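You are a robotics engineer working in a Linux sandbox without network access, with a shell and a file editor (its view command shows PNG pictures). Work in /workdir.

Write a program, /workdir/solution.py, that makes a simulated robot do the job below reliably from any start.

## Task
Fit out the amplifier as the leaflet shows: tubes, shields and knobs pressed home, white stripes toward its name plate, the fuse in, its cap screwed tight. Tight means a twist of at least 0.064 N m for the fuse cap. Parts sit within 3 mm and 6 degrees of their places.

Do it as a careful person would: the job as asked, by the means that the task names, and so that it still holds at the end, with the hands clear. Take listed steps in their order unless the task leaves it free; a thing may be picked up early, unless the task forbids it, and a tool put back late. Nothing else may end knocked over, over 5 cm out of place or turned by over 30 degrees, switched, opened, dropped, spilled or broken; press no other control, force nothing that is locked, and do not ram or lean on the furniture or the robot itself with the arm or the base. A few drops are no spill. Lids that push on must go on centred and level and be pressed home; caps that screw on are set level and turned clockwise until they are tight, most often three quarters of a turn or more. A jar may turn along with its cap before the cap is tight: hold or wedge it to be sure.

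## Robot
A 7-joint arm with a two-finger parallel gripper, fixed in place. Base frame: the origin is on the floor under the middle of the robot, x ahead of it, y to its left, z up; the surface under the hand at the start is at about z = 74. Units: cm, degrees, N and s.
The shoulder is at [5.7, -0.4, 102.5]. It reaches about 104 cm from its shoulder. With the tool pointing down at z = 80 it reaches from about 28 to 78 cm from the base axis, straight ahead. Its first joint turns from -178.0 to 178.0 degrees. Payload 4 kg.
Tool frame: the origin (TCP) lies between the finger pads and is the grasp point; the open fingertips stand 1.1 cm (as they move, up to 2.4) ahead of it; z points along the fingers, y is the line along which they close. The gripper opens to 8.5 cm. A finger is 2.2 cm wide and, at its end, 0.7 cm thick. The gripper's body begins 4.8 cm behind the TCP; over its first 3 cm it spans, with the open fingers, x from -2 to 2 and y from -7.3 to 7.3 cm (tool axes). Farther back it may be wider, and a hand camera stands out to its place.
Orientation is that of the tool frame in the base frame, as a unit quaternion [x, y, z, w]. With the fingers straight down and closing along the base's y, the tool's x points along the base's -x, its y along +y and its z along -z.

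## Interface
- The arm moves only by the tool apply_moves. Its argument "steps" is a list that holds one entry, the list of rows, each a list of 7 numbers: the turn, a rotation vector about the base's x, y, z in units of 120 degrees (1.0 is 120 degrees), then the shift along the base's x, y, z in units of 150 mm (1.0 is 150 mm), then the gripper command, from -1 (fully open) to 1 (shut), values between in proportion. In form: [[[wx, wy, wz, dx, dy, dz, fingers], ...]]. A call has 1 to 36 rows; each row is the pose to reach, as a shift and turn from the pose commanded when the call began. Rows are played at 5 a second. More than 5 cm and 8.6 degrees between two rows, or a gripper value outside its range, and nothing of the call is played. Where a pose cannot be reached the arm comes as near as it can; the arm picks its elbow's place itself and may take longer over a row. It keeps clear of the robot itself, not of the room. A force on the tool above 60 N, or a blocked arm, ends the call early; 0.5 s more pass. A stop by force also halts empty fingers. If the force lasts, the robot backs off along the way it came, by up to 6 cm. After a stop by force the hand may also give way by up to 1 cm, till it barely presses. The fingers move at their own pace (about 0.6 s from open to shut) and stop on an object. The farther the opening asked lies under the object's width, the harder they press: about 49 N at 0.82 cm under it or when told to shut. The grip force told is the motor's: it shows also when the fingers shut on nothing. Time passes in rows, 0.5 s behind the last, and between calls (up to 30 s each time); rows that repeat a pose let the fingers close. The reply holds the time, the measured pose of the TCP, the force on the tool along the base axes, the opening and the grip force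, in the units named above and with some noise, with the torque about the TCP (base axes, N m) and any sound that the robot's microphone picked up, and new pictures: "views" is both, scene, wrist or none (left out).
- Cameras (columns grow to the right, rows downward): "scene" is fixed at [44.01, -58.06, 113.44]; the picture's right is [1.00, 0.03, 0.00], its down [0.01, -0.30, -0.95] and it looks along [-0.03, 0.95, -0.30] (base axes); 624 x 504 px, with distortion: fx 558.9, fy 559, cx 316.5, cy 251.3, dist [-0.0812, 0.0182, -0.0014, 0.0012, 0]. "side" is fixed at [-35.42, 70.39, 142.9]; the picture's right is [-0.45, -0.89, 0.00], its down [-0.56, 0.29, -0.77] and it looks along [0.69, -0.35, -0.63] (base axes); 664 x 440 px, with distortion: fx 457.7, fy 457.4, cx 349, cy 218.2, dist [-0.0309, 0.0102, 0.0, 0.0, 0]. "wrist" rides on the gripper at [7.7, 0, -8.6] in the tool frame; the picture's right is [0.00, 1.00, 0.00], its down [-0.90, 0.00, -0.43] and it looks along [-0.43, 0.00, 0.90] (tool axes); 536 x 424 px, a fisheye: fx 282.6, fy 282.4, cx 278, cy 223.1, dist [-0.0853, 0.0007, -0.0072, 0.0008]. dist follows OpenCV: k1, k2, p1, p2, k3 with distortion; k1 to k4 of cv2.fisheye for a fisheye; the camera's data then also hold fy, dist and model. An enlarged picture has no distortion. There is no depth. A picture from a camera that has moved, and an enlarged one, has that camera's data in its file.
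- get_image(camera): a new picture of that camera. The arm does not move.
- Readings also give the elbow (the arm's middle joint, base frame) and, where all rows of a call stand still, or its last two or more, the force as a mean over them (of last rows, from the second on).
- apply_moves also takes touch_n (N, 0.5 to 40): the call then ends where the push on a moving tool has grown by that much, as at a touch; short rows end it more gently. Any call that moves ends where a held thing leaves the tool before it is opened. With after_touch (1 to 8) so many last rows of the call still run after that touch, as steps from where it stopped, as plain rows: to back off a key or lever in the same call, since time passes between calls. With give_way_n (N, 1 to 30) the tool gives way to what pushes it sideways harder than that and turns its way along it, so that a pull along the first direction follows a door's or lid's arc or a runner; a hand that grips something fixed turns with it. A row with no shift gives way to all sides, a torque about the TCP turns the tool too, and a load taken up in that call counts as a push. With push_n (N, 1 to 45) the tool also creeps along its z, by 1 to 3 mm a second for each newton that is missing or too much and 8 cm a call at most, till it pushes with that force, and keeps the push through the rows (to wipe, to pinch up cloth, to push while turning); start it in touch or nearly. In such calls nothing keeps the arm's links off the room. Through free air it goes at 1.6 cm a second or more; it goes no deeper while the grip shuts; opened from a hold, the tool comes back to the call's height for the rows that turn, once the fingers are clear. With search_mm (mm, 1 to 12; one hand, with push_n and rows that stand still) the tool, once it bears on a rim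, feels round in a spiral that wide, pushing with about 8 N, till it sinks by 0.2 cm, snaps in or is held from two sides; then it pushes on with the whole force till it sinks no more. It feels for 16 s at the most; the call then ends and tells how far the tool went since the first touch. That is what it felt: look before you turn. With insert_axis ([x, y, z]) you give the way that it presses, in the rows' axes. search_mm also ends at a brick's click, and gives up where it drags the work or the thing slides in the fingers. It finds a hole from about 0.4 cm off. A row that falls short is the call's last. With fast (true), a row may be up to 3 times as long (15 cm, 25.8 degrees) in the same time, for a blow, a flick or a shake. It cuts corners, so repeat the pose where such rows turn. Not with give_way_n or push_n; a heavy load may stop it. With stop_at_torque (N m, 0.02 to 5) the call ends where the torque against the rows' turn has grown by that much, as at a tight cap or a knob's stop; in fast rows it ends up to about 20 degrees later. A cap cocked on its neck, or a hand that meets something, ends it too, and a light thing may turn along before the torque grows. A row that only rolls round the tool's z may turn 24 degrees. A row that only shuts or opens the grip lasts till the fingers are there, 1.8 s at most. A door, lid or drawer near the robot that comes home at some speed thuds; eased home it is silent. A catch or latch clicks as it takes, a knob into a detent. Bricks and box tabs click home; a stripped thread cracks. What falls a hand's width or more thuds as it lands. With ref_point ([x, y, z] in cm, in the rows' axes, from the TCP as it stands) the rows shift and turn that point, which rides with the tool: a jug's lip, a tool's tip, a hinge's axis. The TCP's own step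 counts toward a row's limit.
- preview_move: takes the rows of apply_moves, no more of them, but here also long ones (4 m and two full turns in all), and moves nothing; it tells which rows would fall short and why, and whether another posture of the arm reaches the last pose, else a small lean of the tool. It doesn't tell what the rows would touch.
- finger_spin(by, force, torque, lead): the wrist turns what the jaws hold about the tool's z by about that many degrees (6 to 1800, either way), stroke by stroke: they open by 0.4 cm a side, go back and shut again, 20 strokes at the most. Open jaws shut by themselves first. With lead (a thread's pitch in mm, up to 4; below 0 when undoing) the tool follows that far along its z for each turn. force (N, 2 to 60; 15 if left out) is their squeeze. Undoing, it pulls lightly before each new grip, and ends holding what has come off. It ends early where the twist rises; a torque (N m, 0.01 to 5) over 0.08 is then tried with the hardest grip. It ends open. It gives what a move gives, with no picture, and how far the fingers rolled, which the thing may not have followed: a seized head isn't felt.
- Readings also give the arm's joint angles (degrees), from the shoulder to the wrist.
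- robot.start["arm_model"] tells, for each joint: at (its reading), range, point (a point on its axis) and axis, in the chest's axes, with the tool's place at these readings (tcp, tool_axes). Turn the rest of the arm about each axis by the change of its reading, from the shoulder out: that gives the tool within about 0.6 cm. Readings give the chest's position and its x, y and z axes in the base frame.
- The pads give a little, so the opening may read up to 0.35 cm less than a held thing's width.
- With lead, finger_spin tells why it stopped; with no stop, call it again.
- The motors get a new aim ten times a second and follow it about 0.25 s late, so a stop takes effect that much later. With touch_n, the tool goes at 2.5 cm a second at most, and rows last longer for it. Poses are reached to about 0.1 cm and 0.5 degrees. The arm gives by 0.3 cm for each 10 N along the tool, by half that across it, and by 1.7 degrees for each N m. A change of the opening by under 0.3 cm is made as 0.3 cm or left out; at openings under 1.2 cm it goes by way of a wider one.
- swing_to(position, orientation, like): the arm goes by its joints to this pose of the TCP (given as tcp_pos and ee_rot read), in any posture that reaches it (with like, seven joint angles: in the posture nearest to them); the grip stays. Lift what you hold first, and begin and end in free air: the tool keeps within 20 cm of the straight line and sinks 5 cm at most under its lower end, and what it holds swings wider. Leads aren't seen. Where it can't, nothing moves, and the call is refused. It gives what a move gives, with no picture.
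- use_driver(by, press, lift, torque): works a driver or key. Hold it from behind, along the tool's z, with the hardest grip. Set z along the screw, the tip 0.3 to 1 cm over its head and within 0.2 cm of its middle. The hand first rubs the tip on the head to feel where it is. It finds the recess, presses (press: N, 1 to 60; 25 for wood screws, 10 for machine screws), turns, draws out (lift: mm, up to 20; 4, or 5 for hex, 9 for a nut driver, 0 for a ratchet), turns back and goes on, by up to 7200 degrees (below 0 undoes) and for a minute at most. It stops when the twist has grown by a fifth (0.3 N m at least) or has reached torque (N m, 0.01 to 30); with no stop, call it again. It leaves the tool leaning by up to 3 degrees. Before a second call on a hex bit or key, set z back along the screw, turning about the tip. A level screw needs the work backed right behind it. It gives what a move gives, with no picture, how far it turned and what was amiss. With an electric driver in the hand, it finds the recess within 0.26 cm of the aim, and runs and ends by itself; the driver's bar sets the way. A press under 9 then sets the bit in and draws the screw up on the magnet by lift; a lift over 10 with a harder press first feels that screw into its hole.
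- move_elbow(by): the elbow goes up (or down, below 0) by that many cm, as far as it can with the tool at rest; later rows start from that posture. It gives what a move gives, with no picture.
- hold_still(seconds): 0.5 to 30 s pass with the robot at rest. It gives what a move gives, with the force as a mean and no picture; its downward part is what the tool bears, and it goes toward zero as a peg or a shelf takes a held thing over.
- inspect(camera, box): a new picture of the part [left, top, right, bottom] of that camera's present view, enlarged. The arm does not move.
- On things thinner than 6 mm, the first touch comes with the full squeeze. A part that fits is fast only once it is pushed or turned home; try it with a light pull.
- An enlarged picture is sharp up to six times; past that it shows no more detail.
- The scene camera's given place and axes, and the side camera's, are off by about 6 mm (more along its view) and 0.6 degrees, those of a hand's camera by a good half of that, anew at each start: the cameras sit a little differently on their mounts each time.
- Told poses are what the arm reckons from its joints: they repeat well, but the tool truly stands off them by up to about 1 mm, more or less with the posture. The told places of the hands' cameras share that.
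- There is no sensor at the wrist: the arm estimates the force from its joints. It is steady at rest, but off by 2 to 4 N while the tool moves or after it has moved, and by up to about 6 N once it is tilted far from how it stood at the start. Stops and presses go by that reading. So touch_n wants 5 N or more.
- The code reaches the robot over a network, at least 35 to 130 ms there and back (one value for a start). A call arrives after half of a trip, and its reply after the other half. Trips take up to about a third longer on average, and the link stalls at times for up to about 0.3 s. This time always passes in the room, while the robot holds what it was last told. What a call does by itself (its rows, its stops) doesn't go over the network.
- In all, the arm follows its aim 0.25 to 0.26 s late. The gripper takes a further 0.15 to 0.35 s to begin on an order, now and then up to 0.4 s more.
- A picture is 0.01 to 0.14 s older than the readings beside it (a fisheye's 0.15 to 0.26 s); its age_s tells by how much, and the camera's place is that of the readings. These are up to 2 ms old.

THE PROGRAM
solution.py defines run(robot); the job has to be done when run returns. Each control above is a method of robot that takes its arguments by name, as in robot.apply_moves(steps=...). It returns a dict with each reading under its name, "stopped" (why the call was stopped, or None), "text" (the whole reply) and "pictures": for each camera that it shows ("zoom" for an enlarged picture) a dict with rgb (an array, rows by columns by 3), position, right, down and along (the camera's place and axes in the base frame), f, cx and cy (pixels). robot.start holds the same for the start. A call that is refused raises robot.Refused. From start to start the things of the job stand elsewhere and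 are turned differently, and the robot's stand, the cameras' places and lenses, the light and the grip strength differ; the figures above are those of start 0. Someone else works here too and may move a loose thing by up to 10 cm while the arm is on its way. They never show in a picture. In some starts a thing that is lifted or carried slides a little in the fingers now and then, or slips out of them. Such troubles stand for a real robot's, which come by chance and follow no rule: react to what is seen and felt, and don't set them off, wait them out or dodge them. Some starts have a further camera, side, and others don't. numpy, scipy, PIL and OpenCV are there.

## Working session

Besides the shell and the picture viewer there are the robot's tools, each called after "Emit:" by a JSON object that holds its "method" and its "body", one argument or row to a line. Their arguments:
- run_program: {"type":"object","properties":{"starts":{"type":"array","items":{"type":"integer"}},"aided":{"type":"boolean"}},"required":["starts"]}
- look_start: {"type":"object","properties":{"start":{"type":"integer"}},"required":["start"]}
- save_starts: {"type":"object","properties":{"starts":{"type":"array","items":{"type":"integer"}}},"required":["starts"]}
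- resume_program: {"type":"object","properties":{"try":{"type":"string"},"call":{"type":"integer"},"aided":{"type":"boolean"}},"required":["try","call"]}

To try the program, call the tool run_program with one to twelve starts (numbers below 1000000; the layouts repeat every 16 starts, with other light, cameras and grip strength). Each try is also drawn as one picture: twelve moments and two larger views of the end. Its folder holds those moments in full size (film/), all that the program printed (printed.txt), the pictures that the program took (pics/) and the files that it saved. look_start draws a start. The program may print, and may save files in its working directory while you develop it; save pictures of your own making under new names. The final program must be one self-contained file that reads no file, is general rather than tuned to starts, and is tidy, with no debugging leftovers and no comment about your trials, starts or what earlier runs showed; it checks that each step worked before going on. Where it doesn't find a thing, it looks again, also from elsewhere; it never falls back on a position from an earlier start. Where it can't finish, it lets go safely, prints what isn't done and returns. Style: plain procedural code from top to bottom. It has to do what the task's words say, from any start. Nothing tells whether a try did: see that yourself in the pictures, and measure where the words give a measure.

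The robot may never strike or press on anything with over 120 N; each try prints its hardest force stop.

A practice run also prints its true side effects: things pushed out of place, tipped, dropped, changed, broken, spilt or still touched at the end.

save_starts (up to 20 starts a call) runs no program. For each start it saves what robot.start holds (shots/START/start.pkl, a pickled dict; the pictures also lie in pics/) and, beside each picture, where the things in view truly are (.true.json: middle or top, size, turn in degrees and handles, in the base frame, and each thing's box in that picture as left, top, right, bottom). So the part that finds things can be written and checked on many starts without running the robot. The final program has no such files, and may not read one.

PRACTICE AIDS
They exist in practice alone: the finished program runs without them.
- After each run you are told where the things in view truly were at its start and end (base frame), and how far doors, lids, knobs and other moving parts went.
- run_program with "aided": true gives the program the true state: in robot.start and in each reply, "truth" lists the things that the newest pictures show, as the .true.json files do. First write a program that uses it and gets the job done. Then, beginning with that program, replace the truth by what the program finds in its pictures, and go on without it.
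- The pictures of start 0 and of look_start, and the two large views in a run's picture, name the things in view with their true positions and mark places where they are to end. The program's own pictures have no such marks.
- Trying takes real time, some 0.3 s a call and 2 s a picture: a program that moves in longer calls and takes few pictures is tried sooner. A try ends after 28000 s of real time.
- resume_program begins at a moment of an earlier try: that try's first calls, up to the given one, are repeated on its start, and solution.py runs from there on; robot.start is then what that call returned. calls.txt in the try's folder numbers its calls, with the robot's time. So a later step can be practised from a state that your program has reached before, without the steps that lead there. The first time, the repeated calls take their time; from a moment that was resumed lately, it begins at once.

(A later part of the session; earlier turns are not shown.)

```bash
cd /workdir && ls -la . src runs && wc -l src/*.py && cat src/00_head.py src/10_geometry.py src/20_kinematics.py src/30_shapes.py
```

```text
.:
total 92
drwxr-xr-x  9 agent agent  4096 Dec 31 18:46 .
drwxr-xr-x 22 root  root   4096 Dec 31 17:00 ..
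drwxr-xr-x  2 agent agent  4096 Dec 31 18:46 __pycache__
-rwxr-xr-x  1 agent agent   137 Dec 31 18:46 build.sh
-rw-r--r--  1 agent agent   870 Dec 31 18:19 mont.py
drwxr-xr-x  2 agent agent  4096 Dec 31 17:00 pics
drwxr-xr-x  8 agent agent  4096 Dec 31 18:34 runs
drwxr-xr-x 18 agent agent  4096 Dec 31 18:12 shots
-rw-r--r--  1 agent agent 42193 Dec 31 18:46 solution.py
drwxr-xr-x  2 agent agent  4096 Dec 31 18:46 src
drwxr-xr-x  3 agent agent  4096 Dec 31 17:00 start0
drwxr-xr-x  2 agent agent  4096 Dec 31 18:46 tmp

runs:
total 32
drwxr-xr-x 8 agent agent 4096 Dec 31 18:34 .
drwxr-xr-x 9 agent agent 4096 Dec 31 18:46 ..
drwxr-xr-x 3 agent agent 4096 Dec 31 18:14 002_start6
drwxr-xr-x 4 agent agent 4096 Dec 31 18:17 003_start0
drwxr-xr-x 4 agent agent 4096 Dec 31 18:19 004_start0
drwxr-xr-x 4 agent agent 4096 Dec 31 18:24 005_start0
drwxr-xr-x 4 agent agent 4096 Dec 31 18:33 006_start0
drwxr-xr-x 4 agent agent 4096 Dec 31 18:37 007_start0

src:
total 72
drwxr-xr-x 2 agent agent  4096 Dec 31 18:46 .
drwxr-xr-x 9 agent agent  4096 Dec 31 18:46 ..
-rw-r--r-- 1 agent agent   597 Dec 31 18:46 00_head.py
-rw-r--r-- 1 agent agent  3061 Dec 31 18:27 10_geometry.py
-rw-r--r-- 1 agent agent  2637 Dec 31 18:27 20_kinematics.py
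-rw-r--r-- 1 agent agent  4572 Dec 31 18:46 30_shapes.py
-rw-r--r-- 1 agent agent  7004 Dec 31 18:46 35_world.py
-rw-r--r-- 1 agent agent  5558 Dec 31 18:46 40_motion.py
-rw-r--r-- 1 agent agent 12899 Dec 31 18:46 50_vision.py
-rw-r--r-- 1 agent agent  5293 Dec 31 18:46 55_amplifier.py
-rw-r--r-- 1 agent agent   572 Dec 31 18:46 90_main.py
   18 src/00_head.py
   87 src/10_geometry.py
   48 src/20_kinematics.py
   75 src/30_shapes.py
  140 src/35_world.py
  116 src/40_motion.py
  239 src/50_vision.py
   98 src/55_amplifier.py
   11 src/90_main.py
  832 total
"""Fits out the tube amplifier in the order of its leaflet.

The hand camera finds the amplifier and is calibrated on its sockets. Every part is found by fitting its
outline to pictures, stood upright first if it lies, taken from above, measured in the hand, pressed or
screwed home, and checked in place. Lengths are in cm, angles in degrees, poses are 4 x 4 matrices.
"""
from types import SimpleNamespace

import cv2
import numpy as np
from scipy import ndimage
from scipy.spatial.transform import Rotation


class Trouble(Exception):
    """A step did not work out; the message says how."""


# ---------------------------------------------------------------- geometry

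EX, EY, EZ = np.eye(3)


def unit(v):
    v = np.asarray(v, float)
    return v / np.maximum(np.linalg.norm(v, axis=-1, keepdims=True), 1e-12)


def pose(rotation=np.eye(3), position=(0, 0, 0)):
    """One 4 x 4 pose, or a stack of them."""
    rotation, position = np.asarray(rotation, float), np.asarray(position, float)
    result = np.zeros(np.broadcast_shapes(rotation.shape[:-2], position.shape[:-1]) + (4, 4))
    result[..., :3, :3], result[..., :3, 3], result[..., 3, 3] = rotation, position, 1
    return result


def shift(vector):
    return pose(position=vector)


def turn(axis, degrees=1.0):
    """The pose that turns about an axis through the origin."""
    vector = np.asarray(axis, float) * np.radians(degrees)[..., None]
    return pose(Rotation.from_rotvec(vector.reshape(-1, 3)).as_matrix().reshape(vector.shape + (3,)))


def inverse(frame):
    rotation = np.swapaxes(frame[..., :3, :3], -1, -2)
    return pose(rotation, -(rotation @ frame[..., :3, 3:])[..., 0])


def place(frame, points):
    """Points of a frame (or of each frame of a stack) in its parent's axes."""
    points = np.asarray(points, float)
    if points.ndim == 1:
        return frame[..., :3, :3] @ points + frame[..., :3, 3]
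    return points @ np.swapaxes(frame[..., :3, :3], -1, -2) + frame[..., None, :3, 3]


def twist(step):
    """The pose for a small step: three shifts in cm, then three turns in degrees."""
    return shift(step[:3]) @ turn(step[3:])


def turn_between(first, second):
    """The rotation vector in degrees that takes the first orientation to the second."""
    change = second[..., :3, :3] @ np.swapaxes(first[..., :3, :3], -1, -2)
    return Rotation.from_matrix(change.reshape(-1, 3, 3)).as_rotvec(degrees=True).reshape(change.shape[:-1])


def angle(first, second):
    return np.degrees(np.arccos(np.clip(np.sum(unit(first) * unit(second), axis=-1), -1, 1)))


def bearing(vector):
    return np.degrees(np.arctan2(vector[..., 1], vector[..., 0]))


def wrapped(degrees):
    return (degrees + 180) % 360 - 180


def ring(degrees):
    """Level unit vectors with these bearings."""
    radians = np.radians(degrees)
    return np.stack([np.cos(radians), np.sin(radians), np.zeros_like(radians)], axis=-1)


def grid(*ranges):
    """All combinations of the given values, one to a row."""
    return np.stack(np.meshgrid(*ranges, indexing="ij"), axis=-1).reshape(-1, len(ranges)).astype(float)


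def distance(first, second):
    return np.linalg.norm(first[..., :3, 3] - second[..., :3, 3], axis=-1)


def between(first, second, step=3.0, step_degrees=6.0):
    """Poses along the straight way from the first pose (left out) to the second."""
    rotation = turn_between(first, second)
    count = int(np.ceil(max(distance(first, second) / step, np.linalg.norm(rotation) / step_degrees, 1)))
    share = np.arange(1, count + 1)[:, None] / count
    return pose((turn(rotation * share) @ first)[:, :3, :3], first[:3, 3] + share * (second - first)[:3, 3])


# ---------------------------------------------------------------- the arm's joints

JOINT_MARGIN = np.array([10, 10, 10, 12, 12, 7, 14])
FINGERS_DOWN = turn(EY, 180)


def arm_chain(job, joints):
    """For a stack of joint angles: the tool's poses, and each joint's point and axis."""
    model = job.arm
    frame = np.tile(job.chest, (len(joints), 1, 1))
    points, axes = [], []
    for index, (point, axis) in enumerate(zip(model["point"], unit(model["axis"]))):
        points.append(place(frame, point))
        axes.append(frame[:, :3, :3] @ axis)
        frame = frame @ shift(point) @ turn(axis, joints[:, index] - model["at"][index]) @ shift(-point)
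    return frame @ pose(model["tool_axes"].T, model["tcp"]), np.stack(points, 1), np.stack(axes, 1)


def solve_joints(job, targets, joints):
    """Joint angles near the given ones for each target pose, and whether they reach it well inside their ranges."""
    joints = np.array(np.broadcast_to(joints, (len(targets), 7)), float)
    ease = np.array([1, 1, 0.25, 1, 1, 1, 1])
    for _ in range(16):
        tools, points, axes = arm_chain(job, joints)
        error = np.hstack([(targets - tools)[:, :3, 3] / 30, np.radians(turn_between(tools, targets))])
        jacobian = np.concatenate([np.cross(axes, tools[:, None, :3, 3] - points) / 30, axes], axis=2) * ease[:, None]
        normal = np.swapaxes(jacobian, 1, 2) @ jacobian + 0.002 * np.eye(6)
        step = np.degrees(jacobian @ np.linalg.solve(normal, error[..., None]))[..., 0] * ease
        joints = wrapped(joints + step * np.minimum(1, 35 / (np.abs(step).max(axis=1, keepdims=True) + 1e-9)))
    low, high = job.arm["range"].T
    inside = np.all((joints > low + JOINT_MARGIN) & (joints < high - JOINT_MARGIN), axis=1)
    return joints, inside & (np.abs(error).max(axis=1) < 0.004)


def postures(job, targets):
    """Elbow-up joint angles for each target pose, and a cost that is infinite out of reach."""
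    wrists = place(targets, [0, 0, -31]) - place(job.chest, job.arm["point"][1])
    joints = np.tile([0.0, 35, 0, 80, 0, 65, 0], (len(targets), 1))
    joints[:, 0] = bearing(wrists)
    tools = arm_chain(job, joints)[0]
    joints[:, 6] = -np.sum(turn_between(tools, targets) * tools[:, :3, 2], axis=1)
    joints, reached = solve_joints(job, targets, joints)
    strain = (np.maximum(np.abs(joints[:, 6]) - 130, 0) / 30 + np.maximum(30 - joints[:, 3], 0) / 15
              + np.maximum(25 - joints[:, 5], 0) / 12 + np.maximum(joints[:, 5] - 100, 0) / 10
              + np.maximum(np.abs(joints[:, 4]) - 70, 0) / 40)
    return joints, np.where(reached & (joints[:, 5] > 8), strain, np.inf)


# ---------------------------------------------------------------- the things and their sizes

# The amplifier's frame lies on the floor under the middle of the chassis; the name plate faces its -y.
TABLE_TOP, BOARD_TOP, BLOCK_TOP, RACK_TOP, CHASSIS_TOP = 74.0, 75.2, 76.4, 76.6, 80.2
BIG_SOCKETS = [(x, 5.5, 81.4) for x in (-5.2, 0.0, 5.2)]
SMALL_SOCKETS = [(x, -1.8, 81.1) for x in (-5.5, 0.0, 5.5)]
FUSE_HOLDER = (-12.45, -5.0, 82.0)
SHAFTS = [(7.0, -7.2, 81.75), (13.5, -7.2, 81.75)]
BIG_HOLES = [(-31.5, y, RACK_TOP) for y in (-7.5, 0.0, 7.5)]
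SMALL_HOLES = [(-24.5, y, RACK_TOP) for y in (-7.5, 0.0, 7.5)]
FUSE_HOLES = [(31.5, -7.5, BLOCK_TOP)]
LEAFLET_SIZE, LEAFLET_SLOPE = (42.0, 29.7), 62.0
BASKET_SIZE = (31.0, 25.0, 9.0)


def round_shape(hull, solid=None, glass=(), cores=(), marks=(), paint=(), **more):
    """A thing that is round about its z axis, made of pieces (foot, head, radius at foot, radius at head).

    hull: the room it takes; solid: pieces that show their rims and sides; glass: pieces that show their
    sides only; cores: pieces that only hide others; marks: further circles (height, radius); paint: pieces
    with their colour. A stripe faces the thing's -y.
    """
    solid = hull if solid is None else solid
    rims = {rim for foot, head, lower, upper in solid for rim in ((foot, lower), (head, upper))[head - foot < 0.1:]}
    return SimpleNamespace(hull=hull, opaque=np.array([*solid, *cores]), rims=np.array(sorted(rims | set(marks))),
                           sides=[piece for piece in (*solid, *glass) if piece[1] - piece[0] > 0.1], paint=paint,
                           length=hull[-1][1], radius=max(max(piece[2:]) for piece in hull), **more)


def big_tube(length, upper_disc, getter, colour):
    base = (1.0, 2.98, 1.58, 1.58)
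    return round_shape(
        hull=[(0, 1.0, 0.98, 0.98), (1.0, length - 0.7, 1.6, 1.6), (length - 0.7, length, 1.25, 1.25)],
        solid=[base, (3.65, 3.73, 1.355, 1.355), (upper_disc - 0.08, upper_disc, 1.355, 1.355), getter],
        glass=[(3.5, getter[0], 1.6, 1.6)], cores=[(0, 1.0, 0.9, 0.9), (3.73, upper_disc, 0.7, 0.7)],
        paint=[(base, colour)], width=3.2, grip=(3.4, length - 1.3), holes=BIG_HOLES, sink=1.0, stripe=(1.15, 2.75))


SHAPES = {
    "rectifier": big_tube(8.1, 6.78, (6.9, 7.68, 1.47, 1.08), "red"),
    "power tube": big_tube(9.9, 7.59, (8.33, 9.37, 1.445, 1.08), "black"),
    "small tube": round_shape(
        hull=[(0, 0.7, 0.65, 0.65), (0.7, 5.6, 1.05, 1.05)],
        solid=[(0.7, 1.1, 1.05, 1.05), (1.77, 1.85, 0.89, 0.89), (3.92, 4.0, 0.89, 0.89), (4.68, 5.36, 0.9, 0.72)],
        glass=[(1.4, 4.68, 1.05, 1.05)], cores=[(0, 0.7, 0.6, 0.6), (1.85, 4.0, 0.5, 0.5)],
        width=2.1, grip=(1.4, 4.7), holes=SMALL_HOLES, sink=0.7, stripe=None),
    "shield": round_shape(
        hull=[(0, 6.4, 1.44, 1.44)], marks=[(0, 1.3), (1.1, 1.47), (6.4, 0.49)],
        paint=[((0, 6.4, 1.44, 1.44), "metal")], width=2.88, grip=(1.3, 6.4), holes=[], sink=0.0, stripe=None),
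    "fuse": round_shape(
        hull=[(0, 3.2, 0.32, 0.32)], solid=[(0, 0.6, 0.315, 0.315), (2.6, 3.2, 0.315, 0.315)],
        glass=[(0.6, 2.6, 0.3, 0.3)], width=0.63, grip=(0.0, 3.2), holes=FUSE_HOLES, sink=1.2, stripe=None),
    "fuse cap": round_shape(
        hull=[(0, 3.0, 1.15, 1.15)], marks=[(0, 0.81), (3.0, 0.85)],
        paint=[((0, 3.0, 1.15, 1.15), "black"), ((3.0, 3.01, 0.7, 0.1), "yellow"), ((-0.01, 0, 0.1, 1.0), "black")],
        width=2.3, grip=(0.3, 3.0), holes=[], sink=0.0, stripe=None),
    "knob": round_shape(
        hull=[(0, 0.4, 1.24, 1.24), (0.4, 1.83, 1.07, 1.04)],
        paint=[((0.4, 1.83, 1.07, 1.04), "black"), ((1.83, 1.84, 1.0, 0.1), "black"), ((-0.01, 0, 0.1, 1.1), "black")],
        width=2.12, grip=(0.5, 1.8), holes=[], sink=0.0, stripe=(0.5, 1.75)),
}

# Fittings have their origin at their top.
BIG_SOCKET = round_shape(hull=[(-1.2, 0, 1.653, 1.653)], marks=[(0, 1.06)])
SMALL_SOCKET = round_shape(hull=[(-0.9, 0, 1.223, 1.223)], marks=[(0, 0.73)])
HOLDER = round_shape(hull=[(-1.8, -1.4, 1.1, 1.1), (-1.4, 0, 0.68, 0.68)], marks=[(0, 0.46)])
SHAFT = round_shape(hull=[(-1.55, -1.35, 0.6, 0.6), (-1.35, 0, 0.3, 0.3)], solid=[(-1.35, -0.25, 0.295, 0.295)])
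FITTINGS = ([(BIG_SOCKET, spot) for spot in BIG_SOCKETS] + [(SMALL_SOCKET, spot) for spot in SMALL_SOCKETS]
            + [(HOLDER, FUSE_HOLDER)] + [(SHAFT, spot) for spot in SHAFTS])

# The hand camera's place on the tool, as its readings give it.
CAMERA_MOUNT = pose(np.array([[0, 1, 0], [-0.9026, 0, -0.4305], [-0.4305, 0, 0.9026]]).T, (7.7, 0, -8.63))
FULL_OPENING = 8.5
```

```bash
cd /workdir && cat src/35_world.py src/40_motion.py
```

```text
# ---------------------------------------------------------------- obstacles

def box(frame, *spans):
    """An obstacle (pose of its middle, half sizes, whether it is round) from its spans along x, y and z."""
    low, high = np.sort(np.array(spans, float)).T
    return frame @ shift((low + high) / 2), (high - low) / 2, False


def drum(frame, radius, heights):
    return box(frame, (-radius, radius), (-radius, radius), heights)[:2] + (True,)


def hull_drums(shape, frame):
    return [drum(frame, max(lower, upper), (foot, head)) for foot, head, lower, upper in shape.hull]


def surfaces(job):
    """The table and what lies flat on it: all that a part can rest on."""
    amp = job.amp
    return [box(amp, (-200, 200), (-200, 200), (0, TABLE_TOP)), box(amp, (-36, 36), (-14, 14), (TABLE_TOP, BOARD_TOP)),
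            box(amp, (-34.5, -22), (-11, 11), (TABLE_TOP, RACK_TOP)), box(amp, (-17, 17), (-10, 10), (TABLE_TOP, CHASSIS_TOP)),
            box(amp, (30, 33), (-9, -6), (TABLE_TOP, BLOCK_TOP))]


def fixed_things(job):
    found = surfaces(job) + job.bystanders
    for side in (-1, 1):
        found.append(box(job.amp, (9.3 * side, 16.1 * side), (3.7, 7.7), (CHASSIS_TOP, 87.2)))
        found.append(box(job.amp, (9.8 * side, 15.6 * side), (2.2, 9.2), (CHASSIS_TOP, 86.8)))
    for shape, spot in FITTINGS:
        found += hull_drums(shape, job.amp @ shift(spot))
    return found


def obstacles(job, without=()):
    """All that is known to be in the room, apart from the given parts and the one in the hand."""
    column = [drum(shift(place(job.chest, job.arm["point"][0]) * [1, 1, 0]), 9.0, (0, 110))]
    if job.amp is None:
        return column + job.bystanders
    found = column + fixed_things(job)
    for part in job.parts:
        if part is not job.held and not any(part is other for other in without):
            found += hull_drums(part.shape, part.pose)
    return found


def clearance(things, points, margins=0.0, cap=3.0):
    """For each row of points (rows x points x 3), the least room left between its points and the things."""
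    flat = points.reshape(-1, 3).astype(np.float32)
    margins = np.broadcast_to(margins, points.shape[:-1]).ravel()
    room = np.full(len(flat), cap, np.float32)
    for frame, half, is_round in things:
        extent = np.abs(frame[:3, :3]) @ half + cap
        near = np.flatnonzero(flat[:, 2] - margins < frame[2, 3] + extent[2])
        for axis in (0, 1):
            near = near[np.abs(flat[near, axis] - frame[axis, 3]) - margins[near] < extent[axis]]
        local = np.abs(place(inverse(frame), flat[near]))
        if is_round:
            local, half = np.column_stack([np.hypot(local[:, 0], local[:, 1]), local[:, 2]]), half[1:]
        beyond = local - half
        gap = np.linalg.norm(np.maximum(beyond, 0), axis=1) + np.minimum(beyond.max(axis=1), 0)
        room[near] = np.minimum(room[near], gap - margins[near])
    return room.reshape(points.shape[:-1]).min(axis=-1)


def ray_spans(things, starts, rays, shrink=0.0):
    """Where each ray enters and leaves each thing, in lengths of the ray (things x rays); a miss leaves first."""
    frames = inverse(np.array([thing[0] for thing in things]))
    half = np.array([thing[1] for thing in things])[:, None] - shrink
    is_round = np.array([thing[2] for thing in things])
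    starts = place(frames, np.broadcast_to(starts, rays.shape))
    rays = rays @ np.swapaxes(frames[:, :3, :3], 1, 2) + 1e-9
    middle, reach = -starts / rays, half / np.abs(rays)
    flat_starts, flat_rays = starts[is_round, :, :2], rays[is_round, :, :2]
    pace = np.sum(flat_rays ** 2, axis=-1)
    closest = -np.sum(flat_starts * flat_rays, axis=-1) / pace
    inside = (half[is_round, :, 0] ** 2 - np.sum((flat_starts + closest[..., None] * flat_rays) ** 2, axis=-1)) / pace
    middle[is_round, :, :2] = closest[..., None]
    reach[is_round, :, :2] = (np.sign(inside) * np.sqrt(np.abs(inside)))[..., None]
    return (middle - reach).max(axis=-1), (middle + reach).min(axis=-1)


def out_of_sight(things, points, eye):
    enter, leave = ray_spans(things, points, eye - points, shrink=0.06)
    return np.any((enter < leave) & (leave > 0) & (enter < 1), axis=0)


def surface_height(job, points):
    """The height of the surface under each point."""
    above = np.reshape(points, (-1, 3)) * [1, 1, 0] + 120 * EZ
    enter, leave = ray_spans(surfaces(job), above, np.tile(-EZ, (len(above), 1)))
    return 120 - np.where(enter < leave, enter, 120).min(axis=0).reshape(np.shape(points)[:-1])


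def fingertip_reach(opening):
    """How far the fingertips stand ahead of the TCP at this opening."""
    return np.sqrt(5.75 ** 2 - (opening / 2 - 0.57) ** 2) - 3.3


def hand_boxes(opening, tool=np.eye(4)):
    """The fingers from their tips back (four boxes each), then the palm and what is mounted on the hand."""
    tip, inner = fingertip_reach(opening), opening / 2
    found = []
    for width, outer, heights in ((1.1, inner + 0.75, (tip - 0.8, tip)), (1.1, inner + 1.35, (tip - 4.2, tip - 0.7)),
                                  (1.5, inner + 3.2, (tip - 5.6, tip - 4.1)), (1.95, inner / 2 + 5.3, (-8.6, tip - 5.6))):
        found += [box(tool, (-width, width), (side * inner, side * outer), heights) for side in (-1, 1)]
    return found + [box(tool, (-2, 2), (-2, 2), (-9, -4.8)), box(tool, (-5.3, -3), (-1.7, 1.7), (-11.8, -8.1)),
                    box(tool, (6.5, 9.8), (-1.3, 1.3), (-11.4, -8.3)), box(tool, (3, 7.8), (-4.5, 4.5), (-16.4, -14.1))]


def hand_points(opening):
    """Points all over the hand and wrist in the tool's frame, and the room that each needs."""
    points, margins = [], []
    for index, (frame, half, _) in enumerate(hand_boxes(opening)):
        spacing, margin = (0.56, 0.0) if index < 2 else (0.75, 0.1) if index < 4 else (1.5, 0.4)
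        lattice = grid(*[np.linspace(-1, 1, int(np.ceil(2 * size / spacing)) + 1) for size in half])
        lattice = lattice[np.abs(lattice).max(axis=1) == 1]
        points.append(place(frame, lattice * half))
        margins.append(np.full(len(lattice), margin))
    points.append(np.outer([-11.5, -14, -17, -20, -24, -28, -31], EZ))
    margins.append([4.6, 4.6, 4.8, 5.0, 5.5, 6.0, 7.0])
    return np.vstack(points), np.concatenate(margins)


def hull_points(shape):
    """Points all over a part, in its own frame."""
    return np.vstack([ring(np.arange(0, 360, 30)) * max(lower, upper) + height * EZ
                      for foot, head, lower, upper in shape.hull
                      for height in np.linspace(foot, head, int(head - foot) + 2)])


def hand_clearance(job, tools, opening, things):
    """The room round the hand, with the part that it holds, at each of the tool's poses."""
    points, margins = hand_points(opening)
    if job.held:
        carried = place(job.in_hand, hull_points(job.held.shape))
        points, margins = np.vstack([points, carried]), np.concatenate([margins, np.zeros(len(carried))])
    return clearance(things, place(tools, points), margins)


# ---------------------------------------------------------------- moving

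def tool_pose(job):
    return pose(Rotation.from_quat(job.reading["ee_rot"]).as_matrix(), job.reading["tcp_pos"])


def note(job, reading, aim=None):
    """Keeps a reading, and the pose that the arm now aims at: where it stands, unless it got to the given one."""
    job.reading = reading
    tool = tool_pose(job)
    arrived = (aim is not None and not reading["stopped"] and distance(aim, tool) < 0.25
               and np.linalg.norm(turn_between(aim, tool)) < 1.2)
    job.aim = aim if arrived else tool
    return arrived


def play(job, poses, opening=None, **options):
    """Moves the tool through the poses, one to a row; tells whether it got to the last."""
    job.opening = job.opening if opening is None else opening
    fingers = float(np.clip(1 - 2 * job.opening / FULL_OPENING, -1, 1))
    while len(poses):
        count = min(36, int(np.argmax(np.append(np.linalg.norm(turn_between(job.aim, poses), axis=1) > 110, True))))
        now, poses = poses[:count], poses[count:]
        rows = np.column_stack([turn_between(job.aim, now) / 120, (now - job.aim)[:, :3, 3] / 15, np.full(count, fingers)])
        reading = job.robot.apply_moves(steps=[rows.tolist()], views="none", **options)
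        if not note(job, reading, now[-1]):
            return False
    return True


def glide(job, *targets, step=3.5, **options):
    """Moves the tool along straight lines through the targets."""
    corners = [job.aim, *targets]
    return play(job, np.concatenate([between(first, second, step, 2.2 * step)
                                     for first, second in zip(corners, corners[1:])]), **options)


def set_fingers(job, opening):
    play(job, job.aim[None], opening)


def swing(job, target, joints):
    """Goes to the target by the arm's joints, in two halves if the whole is refused."""
    quaternion = Rotation.from_matrix(target[:3, :3]).as_quat()
    try:
        return note(job, job.robot.swing_to(position=target[:3, 3].tolist(), orientation=quaternion.tolist(),
                                            like=joints.tolist()), target)
    except job.robot.Refused:
        start = np.array(job.reading["joint angles"])
        if np.abs(joints - start).max() < 30:
            return glide(job, target)
        halfway = (start + joints) / 2
        return swing(job, arm_chain(job, halfway[None])[0][0], halfway) and swing(job, target, joints)


def raised(job, tool, joints, height):
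    """The pose that much higher, drawn toward the robot as far as its reach needs, with its joint angles."""
    inward = unit((place(job.chest, job.arm["point"][1]) - tool[:3, 3]) * [1, 1, 0])
    poses = shift(height * (EZ + np.outer([0, 0.3, 0.6, 1.0], inward))) @ tool
    solved, reached = solve_joints(job, poses, joints)
    return (poses[np.argmax(reached)], solved[np.argmax(reached)]) if reached.any() else (tool, joints)


def plan_way(job, target, joints):
    """The lowest way to the target with room all along it: straight up, across, and straight down.

    Returns the two upper corners, and the joint angles to swing to between them (None: go straight).
    """
    things = obstacles(job)
    opening = job.reading["finger_gap"]
    start = np.array(job.reading["joint angles"])
    ends = hand_clearance(job, np.array([job.aim, target]), opening, things)
    best = (-np.inf, None)
    for level in sorted({min(job.aim[2, 3], target[2, 3]), max(job.aim[2, 3], target[2, 3]), *range(84, 116, 4)}):
        if level < min(job.aim[2, 3], target[2, 3]):
            continue
        first, first_joints = raised(job, job.aim, start, max(level - job.aim[2, 3], 0))
        last, last_joints = raised(job, target, joints, max(level - target[2, 3], 0))
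        change = np.abs(last_joints - first_joints).max()
        straight = change < 35 and abs(first_joints[2]) < 20
        if straight:
            across = between(first, last, 1.5, 4)
        else:
            across = arm_chain(job, np.linspace(first_joints, last_joints, int(change / 2.5) + 2))[0]
        legs = [between(job.aim, first, 1.0), across, between(last, target, 1.0)]
        wanted = [min(1.0, ends[0] - 0.1), min(1.0, *ends) - 0.1 if straight else 1.8, min(1.0, ends[1] - 0.1)]
        spare = min(hand_clearance(job, leg, opening, things).min() - room for leg, room in zip(legs, wanted))
        if spare > best[0]:
            best = (spare, (first, last, None if straight else last_joints))
        if spare >= 0:
            break
    if best[0] < -0.9:
        raise Trouble("no free way for the hand")
    return best[1]


def travel(job, target):
    """Takes the tool to the target, clear of all that is known."""
    joints, strain = postures(job, target[None])
    if np.isinf(strain[0]):
        raise Trouble("a pose is out of reach")
    for _ in range(3):
        first, last, swing_joints = plan_way(job, target, joints[0])
        if swing_joints is None:
            arrived = glide(job, *[corner for corner in (first, last)
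                                   if min(distance(corner, job.aim), distance(corner, target)) > 0.01], target)
        else:
            arrived = ((distance(job.aim, first) < 0.01 or glide(job, first)) and swing(job, last, swing_joints)
                       and (distance(last, target) < 0.01 or glide(job, target)))
        if arrived:
            return
        if job.reading["stopped"]:
            raise Trouble(f"the arm stopped on its way ({job.reading['stopped']})")
    raise Trouble("the arm fell short of a pose")
```

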